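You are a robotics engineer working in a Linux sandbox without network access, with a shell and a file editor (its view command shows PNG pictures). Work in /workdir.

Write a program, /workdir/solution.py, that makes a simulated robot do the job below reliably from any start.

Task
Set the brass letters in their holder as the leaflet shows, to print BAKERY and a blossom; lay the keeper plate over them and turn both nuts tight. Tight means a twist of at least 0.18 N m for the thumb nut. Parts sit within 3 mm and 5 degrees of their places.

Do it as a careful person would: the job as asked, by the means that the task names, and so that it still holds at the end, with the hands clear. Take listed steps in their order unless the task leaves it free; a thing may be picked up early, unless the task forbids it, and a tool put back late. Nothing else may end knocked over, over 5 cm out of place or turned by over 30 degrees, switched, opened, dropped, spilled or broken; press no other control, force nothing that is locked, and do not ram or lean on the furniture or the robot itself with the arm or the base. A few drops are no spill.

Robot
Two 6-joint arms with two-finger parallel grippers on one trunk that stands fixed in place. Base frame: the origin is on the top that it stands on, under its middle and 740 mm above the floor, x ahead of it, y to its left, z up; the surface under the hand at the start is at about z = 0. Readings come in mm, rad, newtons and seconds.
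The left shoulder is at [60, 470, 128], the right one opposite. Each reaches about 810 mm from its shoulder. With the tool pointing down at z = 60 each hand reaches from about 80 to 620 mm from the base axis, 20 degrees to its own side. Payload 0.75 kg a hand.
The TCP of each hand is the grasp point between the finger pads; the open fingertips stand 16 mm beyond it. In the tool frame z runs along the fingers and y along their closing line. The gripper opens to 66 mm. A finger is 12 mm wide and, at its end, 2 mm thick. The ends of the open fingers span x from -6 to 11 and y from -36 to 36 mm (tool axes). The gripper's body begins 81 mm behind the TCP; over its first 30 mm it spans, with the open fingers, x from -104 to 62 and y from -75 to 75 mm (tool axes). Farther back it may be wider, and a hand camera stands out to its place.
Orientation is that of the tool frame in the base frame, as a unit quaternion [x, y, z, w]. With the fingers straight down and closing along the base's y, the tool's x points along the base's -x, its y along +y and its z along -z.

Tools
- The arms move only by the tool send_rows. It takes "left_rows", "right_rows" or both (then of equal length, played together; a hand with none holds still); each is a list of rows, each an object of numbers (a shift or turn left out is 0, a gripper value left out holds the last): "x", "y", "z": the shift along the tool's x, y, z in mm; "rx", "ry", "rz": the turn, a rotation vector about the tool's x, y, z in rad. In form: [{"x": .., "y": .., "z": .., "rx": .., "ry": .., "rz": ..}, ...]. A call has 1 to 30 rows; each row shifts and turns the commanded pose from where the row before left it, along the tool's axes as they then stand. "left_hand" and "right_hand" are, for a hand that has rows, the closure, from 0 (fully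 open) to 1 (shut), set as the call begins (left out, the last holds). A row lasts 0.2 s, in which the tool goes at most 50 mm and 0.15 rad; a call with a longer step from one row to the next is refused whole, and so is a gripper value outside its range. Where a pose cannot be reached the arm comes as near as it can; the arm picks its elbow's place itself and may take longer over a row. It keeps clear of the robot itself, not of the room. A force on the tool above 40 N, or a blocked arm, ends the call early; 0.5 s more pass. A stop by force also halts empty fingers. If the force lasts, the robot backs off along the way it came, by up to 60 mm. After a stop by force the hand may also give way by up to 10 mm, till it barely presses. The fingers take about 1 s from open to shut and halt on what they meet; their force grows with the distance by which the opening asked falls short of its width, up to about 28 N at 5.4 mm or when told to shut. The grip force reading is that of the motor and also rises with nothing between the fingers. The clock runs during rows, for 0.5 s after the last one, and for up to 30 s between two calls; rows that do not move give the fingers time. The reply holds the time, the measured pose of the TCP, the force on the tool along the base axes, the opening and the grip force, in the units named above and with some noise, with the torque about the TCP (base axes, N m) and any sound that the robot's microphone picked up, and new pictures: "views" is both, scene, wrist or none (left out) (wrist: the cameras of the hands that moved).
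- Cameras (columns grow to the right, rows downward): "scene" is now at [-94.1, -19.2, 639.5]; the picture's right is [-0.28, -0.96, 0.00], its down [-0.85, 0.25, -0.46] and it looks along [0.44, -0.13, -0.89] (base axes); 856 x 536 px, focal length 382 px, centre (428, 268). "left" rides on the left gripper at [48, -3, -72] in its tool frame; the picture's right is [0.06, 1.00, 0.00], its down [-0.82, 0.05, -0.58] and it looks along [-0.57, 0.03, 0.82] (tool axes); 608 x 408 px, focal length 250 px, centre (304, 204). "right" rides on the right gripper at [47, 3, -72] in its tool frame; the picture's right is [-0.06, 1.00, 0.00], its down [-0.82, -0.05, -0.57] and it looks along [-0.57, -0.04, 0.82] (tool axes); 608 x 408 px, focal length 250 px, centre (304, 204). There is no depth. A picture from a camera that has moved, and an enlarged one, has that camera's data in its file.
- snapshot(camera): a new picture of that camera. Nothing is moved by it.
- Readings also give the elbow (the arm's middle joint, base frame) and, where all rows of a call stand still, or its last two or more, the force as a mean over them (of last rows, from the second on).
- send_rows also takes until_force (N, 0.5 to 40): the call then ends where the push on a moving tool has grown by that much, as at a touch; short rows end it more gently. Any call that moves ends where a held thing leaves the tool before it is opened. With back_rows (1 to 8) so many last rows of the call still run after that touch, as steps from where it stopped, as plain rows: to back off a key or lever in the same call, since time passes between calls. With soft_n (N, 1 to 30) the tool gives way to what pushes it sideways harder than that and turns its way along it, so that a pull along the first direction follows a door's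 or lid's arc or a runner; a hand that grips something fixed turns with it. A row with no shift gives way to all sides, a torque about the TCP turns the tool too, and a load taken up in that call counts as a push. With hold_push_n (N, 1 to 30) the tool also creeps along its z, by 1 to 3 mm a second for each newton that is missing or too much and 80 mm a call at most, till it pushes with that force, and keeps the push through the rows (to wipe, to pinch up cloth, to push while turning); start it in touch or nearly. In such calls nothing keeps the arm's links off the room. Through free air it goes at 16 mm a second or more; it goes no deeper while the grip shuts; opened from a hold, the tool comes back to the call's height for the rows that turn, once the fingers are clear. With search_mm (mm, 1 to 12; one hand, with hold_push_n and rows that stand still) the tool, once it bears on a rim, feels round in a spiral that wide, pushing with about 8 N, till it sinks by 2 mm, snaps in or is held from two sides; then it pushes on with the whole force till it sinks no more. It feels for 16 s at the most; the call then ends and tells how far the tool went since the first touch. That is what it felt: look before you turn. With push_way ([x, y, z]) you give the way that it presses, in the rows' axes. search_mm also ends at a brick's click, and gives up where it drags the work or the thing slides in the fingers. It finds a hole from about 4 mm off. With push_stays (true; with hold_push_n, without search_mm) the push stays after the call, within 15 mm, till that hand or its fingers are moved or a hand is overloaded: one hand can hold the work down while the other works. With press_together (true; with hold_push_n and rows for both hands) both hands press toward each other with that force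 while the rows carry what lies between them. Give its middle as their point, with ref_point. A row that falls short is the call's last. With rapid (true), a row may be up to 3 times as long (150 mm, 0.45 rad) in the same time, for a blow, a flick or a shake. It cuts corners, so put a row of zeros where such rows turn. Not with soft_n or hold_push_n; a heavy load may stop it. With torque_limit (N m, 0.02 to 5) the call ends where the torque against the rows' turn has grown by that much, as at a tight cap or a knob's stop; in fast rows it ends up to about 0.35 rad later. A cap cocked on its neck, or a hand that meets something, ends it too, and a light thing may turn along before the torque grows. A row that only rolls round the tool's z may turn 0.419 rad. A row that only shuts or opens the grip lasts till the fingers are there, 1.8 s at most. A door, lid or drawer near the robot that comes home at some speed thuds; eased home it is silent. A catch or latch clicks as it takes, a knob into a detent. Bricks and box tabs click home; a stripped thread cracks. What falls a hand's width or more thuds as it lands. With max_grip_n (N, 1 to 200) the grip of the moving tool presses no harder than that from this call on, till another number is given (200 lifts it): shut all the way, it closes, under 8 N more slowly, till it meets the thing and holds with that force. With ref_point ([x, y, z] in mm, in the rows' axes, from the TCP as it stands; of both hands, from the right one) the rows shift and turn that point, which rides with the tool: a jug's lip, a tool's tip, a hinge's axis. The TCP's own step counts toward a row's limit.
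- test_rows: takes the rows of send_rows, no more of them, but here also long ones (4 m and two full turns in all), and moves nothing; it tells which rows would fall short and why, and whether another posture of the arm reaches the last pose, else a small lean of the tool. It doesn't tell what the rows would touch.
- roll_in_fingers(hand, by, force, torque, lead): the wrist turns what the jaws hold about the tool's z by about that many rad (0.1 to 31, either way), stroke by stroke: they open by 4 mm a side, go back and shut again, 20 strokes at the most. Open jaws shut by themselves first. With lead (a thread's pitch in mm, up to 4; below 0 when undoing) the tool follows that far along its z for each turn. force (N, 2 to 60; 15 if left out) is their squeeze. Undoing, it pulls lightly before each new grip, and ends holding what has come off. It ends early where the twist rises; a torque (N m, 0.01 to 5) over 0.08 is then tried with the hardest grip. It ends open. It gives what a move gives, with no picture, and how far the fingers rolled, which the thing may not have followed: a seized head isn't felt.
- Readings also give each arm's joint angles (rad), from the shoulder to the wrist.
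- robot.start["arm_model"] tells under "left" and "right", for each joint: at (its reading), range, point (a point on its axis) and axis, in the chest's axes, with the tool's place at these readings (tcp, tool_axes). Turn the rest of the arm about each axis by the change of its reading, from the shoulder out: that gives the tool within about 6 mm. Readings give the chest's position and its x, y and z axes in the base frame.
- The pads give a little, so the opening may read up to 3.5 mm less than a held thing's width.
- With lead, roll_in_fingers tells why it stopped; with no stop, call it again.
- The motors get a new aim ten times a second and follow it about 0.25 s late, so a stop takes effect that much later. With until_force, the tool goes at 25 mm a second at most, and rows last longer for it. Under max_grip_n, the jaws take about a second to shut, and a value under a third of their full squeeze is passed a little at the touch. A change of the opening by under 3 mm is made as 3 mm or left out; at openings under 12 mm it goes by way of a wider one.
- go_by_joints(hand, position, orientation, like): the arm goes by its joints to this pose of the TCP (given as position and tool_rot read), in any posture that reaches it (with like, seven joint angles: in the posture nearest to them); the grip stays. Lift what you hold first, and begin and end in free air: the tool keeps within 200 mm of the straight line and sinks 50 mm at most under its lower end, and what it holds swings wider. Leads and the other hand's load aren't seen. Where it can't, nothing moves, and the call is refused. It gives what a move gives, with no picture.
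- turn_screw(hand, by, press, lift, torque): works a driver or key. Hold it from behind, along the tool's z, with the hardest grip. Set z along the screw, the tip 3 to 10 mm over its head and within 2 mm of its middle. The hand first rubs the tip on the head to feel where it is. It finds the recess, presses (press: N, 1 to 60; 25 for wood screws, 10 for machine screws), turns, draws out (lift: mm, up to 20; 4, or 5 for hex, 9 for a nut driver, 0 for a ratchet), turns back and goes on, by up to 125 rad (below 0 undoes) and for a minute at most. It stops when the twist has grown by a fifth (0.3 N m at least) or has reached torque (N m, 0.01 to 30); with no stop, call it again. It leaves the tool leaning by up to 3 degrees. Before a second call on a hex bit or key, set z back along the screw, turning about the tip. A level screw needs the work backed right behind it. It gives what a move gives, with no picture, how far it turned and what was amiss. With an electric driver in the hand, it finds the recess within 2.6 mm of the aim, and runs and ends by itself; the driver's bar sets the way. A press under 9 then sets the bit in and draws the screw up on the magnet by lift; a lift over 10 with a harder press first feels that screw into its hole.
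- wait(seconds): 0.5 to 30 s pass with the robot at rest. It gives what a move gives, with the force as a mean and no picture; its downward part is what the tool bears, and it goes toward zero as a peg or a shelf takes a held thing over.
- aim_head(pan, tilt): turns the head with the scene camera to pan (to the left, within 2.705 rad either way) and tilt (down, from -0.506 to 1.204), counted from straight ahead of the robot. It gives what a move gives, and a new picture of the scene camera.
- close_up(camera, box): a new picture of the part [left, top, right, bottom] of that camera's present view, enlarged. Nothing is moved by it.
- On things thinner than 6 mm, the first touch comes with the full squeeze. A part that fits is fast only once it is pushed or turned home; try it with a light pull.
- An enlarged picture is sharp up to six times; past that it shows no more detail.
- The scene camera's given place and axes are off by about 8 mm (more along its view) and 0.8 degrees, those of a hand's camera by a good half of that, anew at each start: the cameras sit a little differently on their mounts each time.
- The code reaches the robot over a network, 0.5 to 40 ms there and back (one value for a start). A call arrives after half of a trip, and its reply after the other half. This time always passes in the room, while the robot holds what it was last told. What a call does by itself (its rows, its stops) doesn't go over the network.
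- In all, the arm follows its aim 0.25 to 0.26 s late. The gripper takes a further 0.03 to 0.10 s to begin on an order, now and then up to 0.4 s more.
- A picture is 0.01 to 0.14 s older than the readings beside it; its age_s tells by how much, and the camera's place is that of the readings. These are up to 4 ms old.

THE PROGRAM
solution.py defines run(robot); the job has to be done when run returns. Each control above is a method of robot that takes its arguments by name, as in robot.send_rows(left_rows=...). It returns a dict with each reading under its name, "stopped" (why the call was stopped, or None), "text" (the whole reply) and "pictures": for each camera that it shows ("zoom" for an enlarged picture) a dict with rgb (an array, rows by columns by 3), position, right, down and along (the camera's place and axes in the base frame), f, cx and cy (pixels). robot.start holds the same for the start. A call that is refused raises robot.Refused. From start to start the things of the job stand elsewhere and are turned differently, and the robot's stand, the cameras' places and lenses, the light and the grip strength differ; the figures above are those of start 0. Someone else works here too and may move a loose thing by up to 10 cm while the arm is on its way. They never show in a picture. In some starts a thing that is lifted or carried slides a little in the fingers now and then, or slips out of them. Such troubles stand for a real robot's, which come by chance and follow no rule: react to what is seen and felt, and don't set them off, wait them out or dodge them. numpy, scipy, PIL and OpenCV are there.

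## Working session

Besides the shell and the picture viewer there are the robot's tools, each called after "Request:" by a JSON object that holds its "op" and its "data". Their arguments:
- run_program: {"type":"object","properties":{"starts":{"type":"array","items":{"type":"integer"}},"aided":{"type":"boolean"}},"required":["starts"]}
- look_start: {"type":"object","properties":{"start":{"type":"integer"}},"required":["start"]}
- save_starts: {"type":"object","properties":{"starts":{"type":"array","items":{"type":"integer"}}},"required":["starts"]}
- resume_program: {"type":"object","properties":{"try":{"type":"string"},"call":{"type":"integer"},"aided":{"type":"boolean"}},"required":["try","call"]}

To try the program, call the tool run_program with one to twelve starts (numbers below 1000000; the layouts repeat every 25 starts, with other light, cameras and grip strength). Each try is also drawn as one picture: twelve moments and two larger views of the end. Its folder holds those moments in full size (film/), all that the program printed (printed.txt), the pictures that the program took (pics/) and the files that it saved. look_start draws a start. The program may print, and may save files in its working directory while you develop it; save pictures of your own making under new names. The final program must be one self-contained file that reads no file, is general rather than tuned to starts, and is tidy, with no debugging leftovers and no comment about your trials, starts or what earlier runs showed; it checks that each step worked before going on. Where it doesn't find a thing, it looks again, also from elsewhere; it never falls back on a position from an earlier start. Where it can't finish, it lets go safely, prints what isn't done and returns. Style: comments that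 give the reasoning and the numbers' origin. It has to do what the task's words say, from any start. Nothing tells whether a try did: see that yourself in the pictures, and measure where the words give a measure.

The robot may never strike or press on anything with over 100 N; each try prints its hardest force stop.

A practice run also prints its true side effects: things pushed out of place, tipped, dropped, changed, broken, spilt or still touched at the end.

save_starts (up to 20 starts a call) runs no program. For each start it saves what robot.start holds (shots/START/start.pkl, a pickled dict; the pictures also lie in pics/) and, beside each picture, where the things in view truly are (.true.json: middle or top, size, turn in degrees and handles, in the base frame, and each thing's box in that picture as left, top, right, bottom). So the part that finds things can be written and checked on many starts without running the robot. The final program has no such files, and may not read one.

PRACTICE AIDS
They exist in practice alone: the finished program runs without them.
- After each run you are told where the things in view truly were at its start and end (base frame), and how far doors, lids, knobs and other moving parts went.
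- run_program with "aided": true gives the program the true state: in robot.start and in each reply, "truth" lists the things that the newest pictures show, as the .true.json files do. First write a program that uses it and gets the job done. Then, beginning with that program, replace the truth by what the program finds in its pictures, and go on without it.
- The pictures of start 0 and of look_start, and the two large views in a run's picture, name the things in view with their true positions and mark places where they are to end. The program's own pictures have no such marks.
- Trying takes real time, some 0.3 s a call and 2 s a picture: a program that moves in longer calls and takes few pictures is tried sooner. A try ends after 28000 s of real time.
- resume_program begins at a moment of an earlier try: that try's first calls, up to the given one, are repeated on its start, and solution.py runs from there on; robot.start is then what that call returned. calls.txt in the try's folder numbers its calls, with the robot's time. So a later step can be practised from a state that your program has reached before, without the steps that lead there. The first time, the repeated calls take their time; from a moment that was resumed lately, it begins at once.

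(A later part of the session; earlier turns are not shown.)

```bash
cd /workdir && cat src/p5_arm.py
```

```text
# ---------------------------------------------------------------------------
# The arms
# ---------------------------------------------------------------------------

# Links, as in robot.start["arm_model"].
SHOULDERS = {"left": np.array([60, 470, 128.2]), "right": np.array([60, -470, 128.2])}
UPPER_ARM, FOREARM, HAND = np.array([60.0, 0.0, 300.0]), 300.0, 199.7
STRETCH = 585.0                         # from shoulder to wrist, with the elbow still a little bent
OPEN, TIP = 66.0, 16.0                  # the widest opening; fingertips beyond the TCP
PAD = 4.3                               # the pads' middle along the tool's x
DOWN = turn(x=np.pi)                    # the tool upright, its x along a part's x
CRUISE = 90.0                           # TCP height at which a load clears all on the table

# A finger as its camera sees it, measured from its pad: outline, and a body round it.
FINGER_OUTLINE = np.array([(13.2, 15, -9.5), (8.9, 0.4, 16.3), (-0.2, -0.4, 14.3), (-11.2, 3, -8)])
FINGER = np.array([(x, y, z) for xs, ys, z in (((-0.5, 9), (0, 2), 16), ((-12, 13.2), (0, 15), -9),
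                                               ((-25, 20), (4, 40), -45)) for x in xs for y in ys])
# The gripper's body from above: rail, camera and the overhang behind.
BODY_OUTLINE = [(25, 75), (57, 20), (57, -20), (25, -75), (-25, -75), (-104, -12), (-104, 12), (-25, 75)]
GRIPPER = np.concatenate([edge([(x, y, z) for x, y in BODY_OUTLINE], ANY, 12)[:, 0] for z in (-78, -115)])


def forward(side, q):
    upper, fore = turn(z=q[0]) @ turn(y=q[1]), turn(z=q[0]) @ turn(y=q[1] + q[2])
    wrist = SHOULDERS[side] + carry(upper, UPPER_ARM) + FOREARM * fore[:3, 2]
    return shift(*wrist) @ fore @ turn(z=q[3]) @ turn(y=q[4]) @ turn(z=q[5]) @ shift(z=HAND)


def backward(side, T):
    """The six joint angles for a tool pose, elbow up."""
    wrist = T[:3, 3] - HAND * T[:3, 2] - SHOULDERS[side]
    d, a, b = norm(wrist), norm(UPPER_ARM), FOREARM
    line, waist = np.arccos(wrist[2] / d), np.arctan2(wrist[1], wrist[0])
    upper = line - np.arccos(min(1, (a * a + d * d - b * b) / (2 * a * d))) - np.arctan2(UPPER_ARM[0], UPPER_ARM[2])
    fore = line + np.arccos(min(1, (b * b + d * d - a * a) / (2 * b * d)))
    M = (turn(z=waist) @ turn(y=fore)).T @ T
    return np.array([waist, upper, fore - upper, np.arctan2(M[1, 2], M[0, 2]),
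                     np.arccos(M[2, 2]), np.arctan2(M[2, 1], -M[2, 0])])


def leeway(side, T):
    """How far (mm, a rad counting as 60) the arm is from its full stretch and its joints' limits."""
    q = backward(side, T)
    stretch = norm(T[:3, 3] - HAND * T[:3, 2] - SHOULDERS[side])
    return min(STRETCH - stretch, 60 * min(3.0 - q[2], 1.2 - abs(q[3]), q[4] - 0.35, 2.1 - q[4], 2.9 - abs(q[5])))


def fingers(opening):
    one = FINGER + (0, opening / 2, 0)
    return one, one * (1, -1, 1)


def room(points, boxes):
    """The least distance from the points to the boxes, beyond what each wants left free."""
    return min(norm(np.maximum(np.abs(carry(inv(T), points)) - half, 0), axis=1).min() - free
               for T, half, free in boxes)


class Arm:
    def __init__(self, link, side):
        self.link, self.side = link, side
        self.aim = self.reading()       # the commanded pose
        self.lead = np.zeros(6)         # of the aim over the reading, since the last settle()
        self.leads = []                 # the same for each settle() at this place
        self.error = np.zeros(3)        # from where the survey put a part to where the hand found it
        self.bias = np.eye(3)           # from the tool's attitude as read to the true one
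        self.eye = View(link.call("snapshot", camera=side)["pictures"][side])
        self.mount = inv(self.aim) @ self.eye.T
        self.load = self.grip = None    # the part in the hand, and its pose in the tool's axes
        self.source = None              # where it was taken from

    def reading(self):
        readings = self.link.readings
        return pose(readings[self.side + "_position"], Rotation.from_quat(readings[self.side + "_tool_rot"]).as_matrix())

    @property
    def tool(self):
        T = self.reading()
        return pose(T[:3, 3], self.bias @ T[:3, :3])

    @property
    def held(self):
        return self.tool @ self.grip

    @property
    def opening(self):
        return self.link.readings[self.side + "_gripper_width"]

    @property
    def lift(self):
        """The force with which the hand pulls upward."""
        return -self.link.readings[self.side + "_ft_force"][2]

    @property
    def wrist(self):
        return self.link.readings[self.side + "_joint angles"][6]

    def aim_for(self, T):
        return pose(T[:3, 3] + self.lead[:3], turn(*self.lead[3:])[:3, :3] @ self.bias.T @ T[:3, :3])

    def rows(self, aims, stride, sweep=0.14):
        rows, last = [], self.aim
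        for aim in aims:
            n = int(max(norm((aim - last)[:3, 3]) / stride, norm(rotvec(inv(last) @ aim)) / sweep)) + 1
            for k in range(n):
                step = inv(blend(last, aim, k / n)) @ blend(last, aim, (k + 1) / n)
                rows.append(dict(zip(("x", "y", "z", "rx", "ry", "rz"), map(float, (*step[:3, 3], *rotvec(step))))))
            last = aim
        return rows

    def send(self, rows, **options):
        """Play the rows; True if the torque limit ended them. Any other early end is trouble."""
        for k in range(0, len(rows), 30):
            reply = self.link.call("send_rows", **{self.side + "_rows": rows[k:k + 30]}, **options)
            if reply["stopped"]:
                self.aim = self.reading()
                if "torque grew" in reply["stopped"]:
                    return True
                if "left the tool" in reply["stopped"]:
                    self.load = None
                raise Trouble(f"the {self.side} arm {reply['stopped'].split(';')[0]}")
            if "out of reach" in reply["text"]:
                self.aim = self.reading()
                raise Shortfall(f"the {self.side} arm can't reach there")
        return False

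    def command(self, aims, stride, **options):
        self.send(self.rows(aims, stride), **options)
        self.aim = aims[-1]

    def move(self, path, stride=30):
        self.command([self.aim_for(T) for T in path], stride)

    def outward(self, near, far):
        """The shift that brings the tool between these distances from its shoulder."""
        out = self.tool[:2, 3] - SHOULDERS[self.side][:2]
        return out * (np.clip(norm(out), near, far) / norm(out) - 1)

    def fly(self, path, stride=30):
        """Move through free air. If that falls short, ease the joints so that the next move can begin."""
        try:
            self.move(path, stride)
        except Shortfall:
            T = self.tool
            easy = shift(*T[:2, 3] + self.outward(220, 480), max(T[2, 3], CRUISE))
            self.move([easy @ turn(z=heading(T @ DOWN)) @ DOWN], 15)
            raise

    def rise(self, by):
        """Straight up; but beside the shoulder, which is wider higher up, a little outward too."""
        self.fly([shift(*np.clip(self.outward(170, np.inf), -12, 12), by) @ self.tool], 15)

    def settle(self, T):
        """Come to T so that it repeats to half a millimetre. Friction leaves each joint
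        up to 0.011 rad short of its aim, so all six back off and come in from one side."""
        if self.leads:
            self.lead = np.mean(self.leads[-4:], 0)
        aim = self.aim_for(T)
        q = backward(self.side, aim)
        back = backward(self.side, raised(aim, 18)) - q
        # The waist swings away from the mast, and the forearm's roll undoes most of that.
        away = np.sign(np.cross(aim[:3, 3] - SHOULDERS[self.side], aim[:3, 3])[2])
        back[[0, 1, 3, 5]] = 0.018 * away, min(back[1], -0.032), -0.035 * away, 0.04
        self.command([forward(self.side, q + back * s) for s in (1, 1, 0.6, 0.3, 0.1, 0, 0)], 20)
        now = self.reading()
        self.lead = np.r_[(self.aim - now)[:3, 3], rotvec(self.aim @ inv(now))]
        self.leads.append(self.lead)

    def set_opening(self, opening):
        self.command([self.aim] * 6, 1, **{self.side + "_hand": float(np.clip(1 - opening / OPEN, 0, 1))})

    def roll(self, angle, step, torque=None, about=0.0):
        """Turn clockwise about the tool's z, or a parallel at x = about; True if this torque (N m) ended it."""
        n = int(abs(angle) / step) + 1
        options = {"torque_limit": torque} if torque else {}
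        options.update({"ref_point": [about, 0.0, 0.0]} if about else {})
        stopped = self.send([{"rz": float(angle / n)}] * n, **options)
        if not stopped:
            self.aim = self.aim @ shift(about) @ turn(z=angle) @ shift(-about)
        return stopped

    def look(self, point, zoom):
        self.eye.T = self.tool @ self.mount
        return self.link.close_up(self.side, self.eye, point, zoom)

    def hidden(self, view, load=True):
        """Mask of what the fingers and their load hide."""
        bodies = [carry(self.tool, finger) for finger in fingers(self.opening)]
        if load and self.load is not None:
            bodies += [carry(self.held, body) for body in self.load.solids]
        return view.cover(bodies)

    def level(self, T, facing=None):
        """T is truly level and, if given, has this heading: the rest is the error of the tool's reading."""
        fix = turn(z=0 if facing is None else wrap(facing - heading(T))) @ turn(*np.cross(T[:3, 2], UP))
        self.bias = fix[:3, :3] @ self.bias
        tcp = shift(*self.tool[:3, 3])
        return tcp @ fix @ inv(tcp) @ T

    def calibrate(self):
        """The camera sits some 4 mm off its given place: find it from the open fingers."""
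        self.set_opening(OPEN)
        view, tool = self.look(carry(self.tool, (4, 0, 10)), 2.1), self.tool
        one = FINGER_OUTLINE + (0, self.opening / 2, 0)
        edges = np.concatenate([edge(line, DARK, step, (0, 0, 0), closed=False)
                                for k, step in enumerate((1, 0.4, 1))
                                for line in (one[k:k + 2][::-1], one[k:k + 2] * (1, -1, 1))])
        guesses = [tool @ shift(x, y) for x in (-4, 0, 4) for y in (-4, 0, 4)]
        T, quality = best_fit(view, edges, guesses, [4, 4, 5, 0.007, 0.007, 0.007], 1.5, prior=tool)
        self.mount = inv(T) @ tool @ self.mount
        return quality

    def route(self, goal, leaflet):
        """The way to the goal: up, out into the open, round the mast, in and down."""
        def clear(T):
            p = T[:3, 3].copy()
            p[2] = max(p[2], CRUISE)
            # The gripper sweeps 106 mm as it turns; the leaflet's face is 55 mm back at its height.
            x, y, _ = carry(inv(leaflet), p)
            p -= leaflet[:3, 1] * np.clip(min(y + 80, 340 - abs(x)), 0, None)
            for _ in range(10):
                for centre, radius in ((SHOULDERS[self.side][:2], 210), (np.zeros(2), 165)):
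                    p[:2] = centre + (p[:2] - centre) * max(1, radius / norm(p[:2] - centre))
                wrist = p - HAND * T[:3, 2] - SHOULDERS[self.side]
                p[:2] -= wrist[:2] * max(0, 1 - np.sqrt((STRETCH - 10) ** 2 - wrist[2] ** 2) / norm(wrist[:2]))
            return pose(p, T[:3, :3])

        def facing(T):
            return turn(z=np.arctan2(*(T[:2, 3] - SHOULDERS[self.side][:2])[::-1]))

        start = self.tool
        a, b = clear(start), clear(goal)
        # The wrist can't roll through its stop, where the tool's x faces away from the shoulder.
        rolls = [(heading(T @ DOWN) - heading(facing(T))) % (2 * np.pi) for T in (a, b)]
        leans = [turn(z=-heading(T @ DOWN)) @ pose(R=T[:3, :3]) for T in (a, b)]
        middle = []
        for s in np.linspace(0, 1, 2 + int(max(apart(a, b) / 40, abs(rolls[1] - rolls[0]) / 0.14))):
            at = shift(*(a + (b - a) * s)[:3, 3])
            middle.append(clear(at @ facing(at) @ turn(z=rolls[0] + (rolls[1] - rolls[0]) * s) @ blend(*leans, s)))
        return [raised(start, a[2, 3] - start[2, 3]), *middle, raised(goal, b[2, 3] - goal[2, 3]), goal]

    def reaches(self, goal, leaflet, play):
        """Ask the robot, which guards its own body, about the way there and play mm round the goal."""
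        path = self.route(goal, leaflet)
        path = path[1:-3:len(path) // 20 + 1] + path[-3:]
        path += [shift(x * play, y * play, -play / 2) @ goal @ turn(z=(x + y) * play / 140)
                 for x, y in ((1, 0), (0, 1), (-1, 0), (0, -1))]
        rows = self.rows([self.aim_for(T) for T in path], 4000, np.pi)
        return "fall short" not in self.link.call("test_rows", **{self.side + "_rows": rows})["text"]
```

```bash
cd /workdir && cat src/p6_job.py
```

```text
# ---------------------------------------------------------------------------
# The job
# ---------------------------------------------------------------------------

SPARE = 7.0                             # gap at each finger as it comes down or lets go
EMPTY = 10.0                            # an opening under this holds none of the parts
TILTED = [8, 8, 8, 0.05, 0.05, 0.05]    # spread of a fit in a hand's picture
LEAN = 0.75                             # the most: then the gripper's body nearly touches the table
TIGHT = 0.18                            # N m, as the task asks
FIRST_TURN = 1.2                        # a third of it already takes a nut into its thread
PITCH = 1.0                             # of the M6 thread


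def grasp(part, spin=0, lean=0.0, middle=None):
    """The tool's pose in a part's axes, spun by some degrees and leaning about the closing line."""
    height = part.tips + 4 * abs(np.sin(lean))
    # A nut that is spun has to lie near the axis that the wrist rolls about.
    middle = middle or (1.5 if part.round and lean == 0 else PAD)
    return shift(z=height) @ turn(z=np.radians(spin)) @ turn(y=lean) @ DOWN @ shift(-middle, 0, -TIP)


def righting(part, hold):
    """How to put down a part that is held so. A tipped block is turned back as far as the hand can
    lean, if that brings it within 0.4 rad of its next stable attitude, into which it then sinks."""
    angle = min(part.tipped, LEAN + np.arctan2(-hold[0, 2], -hold[2, 2]))
    useful = part.tipped and abs(hold[1, 1]) > 0.99 and angle > part.tipped - 0.4
    return part.resting(turn(y=-angle)) if useful else None


def span(part, hold):
    """The part's width between the fingers."""
    return 2 * (part.grip[1] if part.round else np.abs(hold[:2, 1]) @ part.grip)


def room_for(arm, T, opening, boxes):
    """The room (mm) that arm and hand have to spare at the tool pose T; below 0 there is none."""
    reach = min(leeway(arm.side, T), leeway(arm.side, raised(T, CRUISE - T[2, 3])))
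    if reach < 0:
        return reach - 100
    tips = [f[:4] + (f[4:8] - f[:4]) * s for f in fingers(opening) for s in (0, 0.3, 0.6, 1)]
    return min(reach, carry(T, GRIPPER)[:, 2].min() - 4, room(carry(T, np.concatenate([GRIPPER, *tips])), boxes))


def room_to_take(arm, part, T, hold, boxes):
    return room_for(arm, T @ hold, span(part, hold) + 2 * SPARE, boxes)


class Job:
    def __init__(self, robot):
        self.link = Link(robot)
        self.left, self.right = Arm(self.link, "left"), Arm(self.link, "right")
        self.scene = Scene(self.link)
        self.tight = set()
        self.misses = collections.Counter()  # ways of taking a thing that were tried in vain

    # ----- getting about

    def travel(self, arm, goal):
        leaflet = shift(400) @ ACROSS if self.scene.leaflet is None else self.scene.leaflet
        arm.fly(arm.route(goal, leaflet))
        arm.leads = []

    def park(self, arm):
        """Out to the side, where the hand hides nothing from the head camera."""
        goal = shift(270, SHOULDERS[arm.side][1], 220) @ turn(z=np.pi) @ DOWN
        if apart(arm.tool, goal) > 20:
            self.travel(arm, goal)

    # ----- taking and putting down

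    def sight(self, arm, part, T, first):
        """The part's pose near T, as the hand's camera sees it."""
        view = arm.look(carry(T, (0, 0, part.top)), 1.0 if part is KEEPER else 2.5)
        if first and part.tipped:
            guesses = [T @ shift(x, y) for x in range(-12, 13, 4) for y in range(-12, 13, 4)]
            T = best_fit(view, part.edges, guesses, part.spread, 2, arm.hidden(view))[0]
        elif first:
            T = search(view, part.mark, T, 18, 1.5, [0] if part.round else fan(9, 1.5))[0]
        T, quality = fit(view, part.edges, T, part.spread, 1.5, arm.hidden(view))
        if quality < 0.5 or tilt(T) > 0.15:
            raise Trouble(f"the {part.name} is not where it was")
        return arm.level(T)

    def reach(self, arm, part, T, hold):
        """Bring the open fingers down beside the part; returns its pose as the hand sees it."""
        above = part.top + 5 - carry(hold, (0, 0, TIP))[2]
        self.travel(arm, raised(T @ hold, above + 25))
        arm.set_opening(span(part, hold) + 2 * SPARE)
        arm.settle(raised(T @ hold, above + 20))
        surveyed, T = T, self.sight(arm, part, T, True)
        arm.error = (T - surveyed)[:3, 3]
        # Two pictures have to agree, or someone is just moving it.
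        for _ in range(6):
            arm.settle(raised(T @ hold, above))
            before, T = T, self.sight(arm, part, T, False)
            if apart(before, T) < 2.5 and apart(arm.tool, T @ hold) < 1.5:
                break
        else:
            raise Trouble(f"the hand doesn't come to rest over the {part.name}")
        arm.move([T @ hold], 8)
        if arm.tool[2, 3] > (T @ hold)[2, 3] + 3:
            raise Trouble(f"the fingers didn't get down beside the {part.name}")
        return T

    def pick(self, arm, part, T, hold):
        T = self.reach(arm, part, T, hold)
        arm.set_opening(0)
        # A block that is taken askew either stays so or turns square to the pads.
        skew = 0 if part.round else (heading(hold @ DOWN) + np.pi / 4) % (np.pi / 2) - np.pi / 4
        miss, skew = min((abs(span(part, turn(z=-a) @ hold) - 1.2 - arm.opening), a) for a in (0, skew))
        # The pads give, so the opening reads up to 3.5 mm short. A tipped block is held by foot or body.
        if miss > (9 if part.tipped else 3.3):
            raise Trouble(f"the fingers missed the {part.name}")
        T = T @ turn(z=skew)
        arm.load, arm.grip, arm.source = part, inv(arm.tool) @ T, shift(*-arm.error) @ T
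        arm.grip[1, 3] = 0
        arm.rise(55)
        self.check_grip(arm)

    def check_grip(self, arm, view=None, down=False):
        """Measure anew how the load sits in the fingers: it may have slid."""
        part = arm.load
        if arm.opening < EMPTY:
            arm.load = None
            raise Trouble(f"the {part.name} slipped out of the fingers")
        if part is KEEPER:
            view = arm.look(carry(arm.tool, (-40, 0, TIP)), 2.0)  # only its far end tells its place lengthwise
        view = view or arm.look(carry(arm.tool, (4, 0, 10)), 2.5)
        # Of a block in the holder only the top shows, and it can only have been pushed up.
        edges, spread = (part.mark, [0.05, 0.3, 4, 1e-4, 1e-4, 0.01]) if down else (part.edges, part.spread)
        before, hidden = arm.held, arm.hidden(view, False)
        T, quality = fit(view, edges, before, spread, 1.5, hidden)
        if quality < 0.6 and not down:
            slid = [before @ shift(x, 0, z) @ turn(y=a) for x in (-4, 0, 4) for z in (0, -4) for a in fan(8, 8)]
            T, quality = best_fit(view, edges, slid, spread, 1.5, hidden)
        if quality < 0.45:
            raise Trouble(f"the {part.name} sits badly in the fingers")
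        arm.grip = inv(arm.tool) @ T

    def let_go(self, arm):
        arm.set_opening(arm.opening + 2 * SPARE)
        arm.load = None
        arm.rise(45)

    def put_down(self, arm, T):
        goal = shift(*arm.error) @ T @ inv(arm.grip)
        self.travel(arm, raised(goal, 40))
        arm.settle(raised(goal, 14))
        # The table's height is known only to some millimetres: go down till the hand stays behind.
        for depth in range(-8, 15, 3):
            arm.move([raised(goal, -depth)], 8)
            if arm.tool[2, 3] > goal[2, 3] - depth + 3:
                break
        self.let_go(arm)

    def free_spot(self, arm, part, hold, boxes):
        """A clear place where this hand can put the part and the right hand can take it well."""
        attitude = righting(part, hold)
        then = grasp(part, lean=LEAN if part.tipped and attitude is None else 0)
        attitude = np.eye(4) if attitude is None else attitude

        def spare(S):
            mine = room_to_take(arm, part, S @ attitude, hold, boxes)
            return mine if mine < 0 else min(mine, room_to_take(self.right, part, S, then, boxes))

        spots = [shift(x, y) for x in range(60, 380, 15) for y in range(-375, 120, 15)]
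        spots = [S @ turn(z=k * np.pi / 2) for S in spots for k in range(-1, 3)
                 if apart(S, shift(*SHOULDERS[arm.side])) < 700 and room(carry(S, oval(20, 20, 5)), boxes) > 3]
        spots.sort(key=lambda S: apart(S, shift(200, -100)) / 100 - min(spare(S), 25))
        return next((S @ attitude for S in spots[:12]
                     if spare(S) > 2 and arm.reaches(S @ attitude @ hold, self.scene.leaflet, 6)
                     and self.right.reaches(S @ then, self.scene.leaflet, 6)), None)

    def ways(self, thing, boxes):
        """The ways of taking a thing that leave room, the plainest first."""
        part, found = thing.part, []
        # Leaning, the hand gets in beside a shoulder or the mast.
        leans = np.arange(-3, 4) * LEAN / 3
        for arm, spin, lean in itertools.product((self.right, self.left), range(0, 360, 15), leans):
            T, hold = thing.T @ turn(z=np.radians(spin - spin % part.period)), grasp(part, spin % part.period, lean)
            spare = room_to_take(arm, part, T, hold, boxes)
            if spare > 0:
                # Only the upright right hand, square to the thing, can go on to set it.
                direct = arm is self.right and lean == 0 and spin % part.period == 0 and not part.tipped
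                skew = abs((spin % part.period + 45) % 90 - 45)
                key = (arm.side, spin, lean, *np.round(thing.blob[:2, 3] / 20))
                cost = 15 * (not direct) + 12 * abs(lean) + skew / 2 + 10 * self.misses[key] - min(spare, 6)
                cost += 40 * (righting(part, hold) is None)
                found.append((cost + abs(wrap(heading(T @ hold @ DOWN) + np.pi / 2)) / 2, key, arm, T, hold, direct))
        return [way[1:] for way in sorted(found, key=lambda way: way[0])]

    def fetch(self, thing):
        """Get the thing into the right hand; False if it first had to be put within its reach."""
        part, boxes = thing.part, self.scene.obstacles(thing)
        self.scene.loose.remove(thing)
        for play, (key, arm, T, hold, direct) in itertools.product((7, 2), self.ways(thing, boxes)[:50]):
            if not arm.reaches(T @ hold, self.scene.leaflet, play):
                continue
            spot = None if direct else self.free_spot(arm, part, hold, boxes)
            if direct or spot is not None:
                self.misses[key] += 1
                self.pick(arm, part, T, hold)
                self.misses.clear()
                if not direct:
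                    self.put_down(arm, spot)
                return direct
        raise Trouble(f"no hand can get at the {part.name}")

    # ----- blocks and keeper

    def sight_holder(self, arm, view, holder, first):
        """The holder's pose from its own edges and the glyphs that are set."""
        seated, hidden = self.scene.seated, arm.hidden(view)
        glyphs = [placed(T, part.mark) for part, T in seated]
        if first and seated:
            holder = search(view, np.concatenate(glyphs), holder, 18, 1.5, fan(6, 1))[0]
        elif first:
            holder = search(view, HOLDER.mark[HOLDER.mark[:, 0, 0] > 40], holder, 18, 0.8, fan(6, 1))[0]
            holder = fit(view, HOLDER.mark, holder, TILTED, 2.5, hidden)[0]
        edges = placed(self.scene.cover, KEEPER.edges) if self.scene.covered else HOLDER.edges
        edges = edges[view.shows(carry(holder, edges[:, 0]))]
        behind = view.cover([carry(holder @ T, solid) for part, T in seated for solid in part.solids])
        edges = edges[behind[tuple(view.project(carry(holder, edges[:, 0]))[:, ::-1].astype(int).T)] == 0]
        # The arm's tilt error hardly changes over a short way, and one picture tells it only to a degree.
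        spread, slack = (TILTED, 2) if first else ([3, 3, 3, 0.003, 0.003, 0.02], 1.2)
        holder, quality = fit(view, np.concatenate([edges, *glyphs]), holder, spread, slack, hidden)
        if quality < 0.4:
            raise Trouble("the hand's camera doesn't make out the holder")
        return arm.level(holder, heading(self.scene.holder))

    def observe(self, arm, holder, first=False, down=False):
        """Load and holder from one picture, so that the arm's errors drop out."""
        view = arm.look(carry(arm.tool, (14, 0, 20)), 1.0 if first else 2.0)
        self.check_grip(arm, None if first else view, down)
        return self.sight_holder(arm, view, holder, first)

    def approach(self, arm, place):
        """Carry the load to this place in the holder's axes; returns the holder as the hand sees it."""
        goal = self.scene.holder @ place @ inv(arm.grip)
        self.travel(arm, raised(goal, 10))
        arm.settle(goal)
        return self.observe(arm, self.scene.holder, True)

    def align(self, arm, holder, place, tolerance):
        """Correct until all corners of the load are within the tolerance (along, across) of this place."""
        corners = arm.load.body
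        for _ in range(8):
            arm.settle(holder @ place @ inv(arm.grip))
            holder = self.observe(arm, holder)
            if (np.abs(carry(inv(holder @ place) @ arm.held, corners) - corners)[:, :2] < tolerance).all():
                break
        return holder

    def set_block(self, thing):
        if not self.fetch(thing):
            return
        arm, place = self.right, slot(self.scene.seated, thing.part)

        def tool_at(x, z):
            return holder @ place @ shift(x, 0, z) @ inv(arm.grip)

        # An empty holder is known by its end, which shows only from further along.
        holder = self.approach(arm, place @ shift(0 if self.scene.seated else 40, 0, RELIEF + 14))
        for _ in range(4):
            # The whole row has 1.5 mm of play. So each block comes down beside its neighbour and, once
            # its foot is in, pushes the row together: the soft joints turn 4 mm too far into some 5 N.
            # The last has to lean on its neighbour before it meets the rim.
            holder = self.align(arm, holder, place @ shift(-2.5, 0, RELIEF + 4), (1.5, 0.8))
            entry = [(2.5, DEPTH + 4), (3, DEPTH)] if thing.part is LINE[-1] else [(-1, DEPTH + 1), (0, 3)]
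            arm.move([tool_at(*at) for at in [(-2.5, RELIEF - 3), *entry, (4, 2.5), (3, 0), (2, -2)]], 4)
            holder = self.observe(arm, holder, down=True)
            if (inv(holder @ place) @ arm.held)[2, 3] < DEPTH / 2.5:
                return self.let_go(arm)
            # Up and away from the neighbour, so as not to drag it along.
            arm.move([tool_at(-5, 6), tool_at(-5, RELIEF + 14)], 10)
        raise Trouble(f"the {thing.part.name} doesn't go home")

    def sink_keeper(self, arm, holder, goal):
        """Lower the keeper over the blocks; True if both its ends got past their faces."""
        def ends():
            return carry(inv(self.observe(arm, holder)) @ arm.held, [(WINDOW[0], 0, 0), (-WINDOW[0], 0, 0)])[:, 2]

        # In short stages: pressed onto the blocks with 10 N it would twist out of the fingers.
        for z in (10, 7, 4):
            arm.move([raised(goal, z)], 4)
            if arm.tool[2, 3] > goal[2, 3] + z + 2.5:
                break
        right, left = ends()
        if abs(right - left) > 4:
            # One end hangs on its block. The other is on its stud, which limits a push lengthwise.
            push = shift(*holder[:3, 0] * 12 * np.sign(right - left))
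            arm.move([raised(goal, 4), push @ raised(goal, 4), raised(goal, 4)], 4)
            right, left = ends()
        return max(right, left) < FACE - DEPTH - 3.5

    def lay_keeper(self):
        arm = self.right
        # Should it lie on the table, the fingertips have to stay above that.
        self.pick(arm, KEEPER, self.scene.keeper, raised(grasp(KEEPER), 3 * (self.scene.keeper[2, 3] < 4)))
        # Its window clears the row by 1.2 mm at the sides and 1.7 mm at the ends: aim at the row itself.
        (first, A), (last, B) = self.scene.seated[0], self.scene.seated[-1]
        slope, y = np.polyfit(*np.array([T[:2, 3] for _, T in self.scene.seated]).T, 1)
        place = shift((A[0, 3] + first.half[0] + B[0, 3] - last.half[0]) / 2, y) @ turn(z=slope)
        place = place @ turn(z=-0.007)  # the wrist's roll creeps on by so much while the hand sinks
        holder = self.approach(arm, raised(place, RELIEF - DEPTH + 13))
        for _ in range(6):
            holder = self.align(arm, holder, raised(place, RELIEF - DEPTH + 3), (0.9, 1.0))
            goal = holder @ place @ inv(arm.grip)
            if self.sink_keeper(arm, holder, goal):
                arm.move([raised(goal, 2)], 4)
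                return self.let_go(arm)
            arm.move([raised(goal, RELIEF + 10)], 10)
        raise Trouble("the keeper doesn't go home")

    # ----- the nuts

    def sweep(self, arm, x):
        """The headings, first and last, between which the hand can turn a nut on this stud."""
        stud = shift(*carry(self.scene.holder, (x, 0, THICK)))
        outward = np.arctan2(*(stud[:2, 3] - SHOULDERS[arm.side][:2])[::-1])
        tall = [box for box in self.scene.obstacles() if box[1][2] > 50]
        runs = itertools.groupby(outward - np.arange(0.4, 5.9, 0.1),
                                 lambda a: room_for(arm, stud @ turn(z=a) @ grasp(NUT), OPEN, tall) > 0)
        headings = max((list(run) for free, run in runs if free), key=len)
        return headings[0], headings[-1]

    def sight_stud(self, arm, holder, x):
        """The place of a stud's tip in the holder's axes, as this hand sees both."""
        view = arm.look(carry(holder, (x, 0, STUD_TOP)), 4)
        guesses = [holder @ shift(x + a, b) for a in np.arange(-4.5, 5, 1.5) for b in (-1.5, 0, 1.5)]
        T, quality = best_fit(view, STUD_TIP, guesses, LEVEL, 0.5)
        if quality < 0.58:
            raise Trouble("the stud's tip is not in sight")
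        return shift(*carry(inv(holder) @ T, (0, 0, STUD_TOP)))

    def catches(self, arm, tip):
        """Lower the nut on the stud's tip and turn it a little; True if it then stands a light pull."""
        # It sinks by 1.1 mm to the thread; the rest of the way presses it there with some 6 N.
        arm.move([tip @ shift(z=-2.7) @ inv(arm.grip)], 3)
        axis = shift(*arm.held[:3, 3])
        arm.load = None                 # from now on it must not be carried off: the holder would come along
        arm.command([axis @ turn(z=-a) @ inv(axis) @ arm.aim for a in np.arange(0.1, FIRST_TURN, 0.1)], 3)
        down, level = arm.aim, arm.tool[2, 3]
        # The first 8 mm or so of a lift only take up the joints' friction, which reads as 3 to 5 N.
        # The holder would come up from about 12 N on.
        for lift in range(4, 30, 2):
            arm.command([raised(down, lift)], 4)
            if arm.lift > 8:
                break
            if arm.tool[2, 3] > level + 5:
                arm.load = NUT
                arm.rise(20)
                return False
        arm.command([raised(down, 2)], 6)
        return True

    def start_nut(self, thing, x):
        """Set a nut on its stud and give it a first turn, so that it stays there."""
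        if not self.fetch(thing):
            return
        arm = self.right
        first, last = self.sweep(arm, x)
        facing = turn(z=np.clip(-np.pi / 2, last + FIRST_TURN, first) - heading(self.scene.holder))
        # First from where the glyphs show; then from beside the stud, which the nut would hide.
        holder = self.approach(arm, shift(x - np.sign(x) * 30, 0, STUD_TOP + 18) @ facing)
        arm.settle(holder @ shift(x, 0, STUD_TOP + 10) @ facing @ shift(-17) @ inv(arm.grip))
        holder = self.observe(arm, holder)
        tip = self.sight_stud(arm, holder, x) @ facing
        # The chamfer takes the nut from 1.2 mm off; if it didn't, try round about.
        for aside in ((0.4, 0), (0.4, 0), (1.6, 0), (-0.8, 0), (0.4, 1.2), (0.4, -1.2)):
            holder = self.align(arm, holder, tip @ shift(*aside, 3), (0.5, 0.5))
            if self.catches(arm, holder @ tip @ shift(*aside)):
                return self.let_go(arm)
            if tilt(DOWN @ arm.grip) > 0.1:
                raise Trouble("the nut has tilted in the fingers")
        raise Trouble("the nut doesn't catch its thread")

    def grip_nut(self, arm):
        arm.set_opening(0)
        if not 2 * NUT_RADIUS - 4 < arm.opening < 2 * NUT_RADIUS + 2:
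            raise Trouble("the fingers missed the nut")

    def run_down(self, arm, T, sweep):
        """Spin the nut at T down to the keeper, in strokes of this angle; returns where it then is."""
        hold = grasp(SET_NUT)
        T = self.reach(arm, SET_NUT, T, hold)
        start = arm.wrist
        for _ in range(int(9 * 2 * np.pi / sweep) + 2):  # 7 mm of thread, and some to spare
            self.grip_nut(arm)
            seated = arm.roll(sweep - (arm.wrist - start), 0.2, TIGHT * 0.8)
            sunk = PITCH * (arm.wrist - start) / (2 * np.pi)
            if seated:
                self.let_go(arm)
                return raised(T, -sunk)
            self.tight.clear()          # the keeper may settle, so the other nut is tried again
            arm.set_opening(2 * NUT_RADIUS + 2 * SPARE)
            arm.roll(start - arm.wrist, 0.4)
            arm.command([raised(arm.aim, -sunk)], 5)
            # Fingertips that sank onto the keeper would rub there and feign a tight nut.
            T = self.sight(arm, SET_NUT, raised(T, -sunk), False)
            if apart(arm.tool, T @ hold) > 3 or not -2.5 < (arm.tool - T @ hold)[2, 3] < 1.5:
                arm.move([raised(arm.tool, 30)], 15)
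                T = self.reach(arm, SET_NUT, T, hold)
        raise Trouble("the nut doesn't come down")

    def tighten(self, x):
        arm = self.right
        first, last = self.sweep(arm, x)
        T = self.run_down(arm, shift(*self.scene.nuts[x][:3, 3]) @ turn(z=first), first - last)
        # The last twist: slowly, and on the middle of the pads, where they slip only at some 0.35 N m.
        # The stop on torque leaves the joints' friction out. A weak grip gets a smaller margin.
        for margin in (1.6, 1.4, 1.25, 1.1):
            T = self.reach(arm, SET_NUT, T, grasp(SET_NUT, middle=PAD))
            self.grip_nut(arm)
            tight = arm.roll(0.6, 0.02, margin * TIGHT, PAD)
            self.let_go(arm)
            if tight:
                return self.tight.add(x)
        raise Trouble("the nut doesn't get tight")

    # ----- the whole

    def undone(self):
        scene = self.scene
        steps = [f"set the {part.name}" for part in LINE[len(scene.seated):]]
        steps += [] if scene.covered else ["lay the keeper on"]
        for x, side in ((STUD, "right"), (-STUD, "left")):
            # A nut that is down shows 5 mm over the holder, one that is just started 12 mm.
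            down = x in scene.nuts and scene.nuts[x][2, 3] < HOLDER_TOP + 9
            steps += [] if down and x in self.tight else [f"tighten the {side} nut"]
        return steps

    def step(self):
        """Do the first thing that the survey shows to be undone."""
        scene = self.scene
        x = STUD if "tighten the right nut" in self.undone() else -STUD
        if len(scene.seated) < len(LINE):
            self.set_block(scene.find(LINE[len(scene.seated)]))
        elif not scene.covered:
            self.lay_keeper()
        elif x in scene.nuts:
            self.tighten(x)
        else:
            self.start_nut(scene.find(NUT), x)

    def withdraw(self, arm):
        """Put down what the hand still holds, and park it."""
        if arm.load is not None and arm.opening > EMPTY:
            arm.rise(np.clip(CRUISE - arm.tool[2, 3], 0, 35))
            spot = self.scene.rest if arm.load is KEEPER else self.free_spot(
                arm, arm.load, inv(arm.grip), self.scene.obstacles())
            self.put_down(arm, arm.source if spot is None else spot)
        elif arm.tool[2, 3] < CRUISE - 25:
            self.let_go(arm)
        arm.load = None
        self.park(arm)

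    def run(self):
        for arm in (self.left, self.right):
            self.park(arm)
            arm.calibrate()
        rounds = collections.Counter()  # by the steps that are left
        while max(rounds.values(), default=0) < 10:
            try:
                for arm in (self.left, self.right):
                    self.withdraw(arm)
                self.scene.survey()
                if not self.undone():
                    return print("Done.")
                self.step()
            except (Trouble, self.link.robot.Refused) as trouble:
                print(f"Trying again: {trouble}.")
            rounds[tuple(self.undone())] += 1
        for arm in (self.left, self.right):
            with contextlib.suppress(Trouble, self.link.robot.Refused):
                self.withdraw(arm)
        print("Not done: " + ", ".join(self.undone()))


def run(robot):
    Job(robot).run()
```

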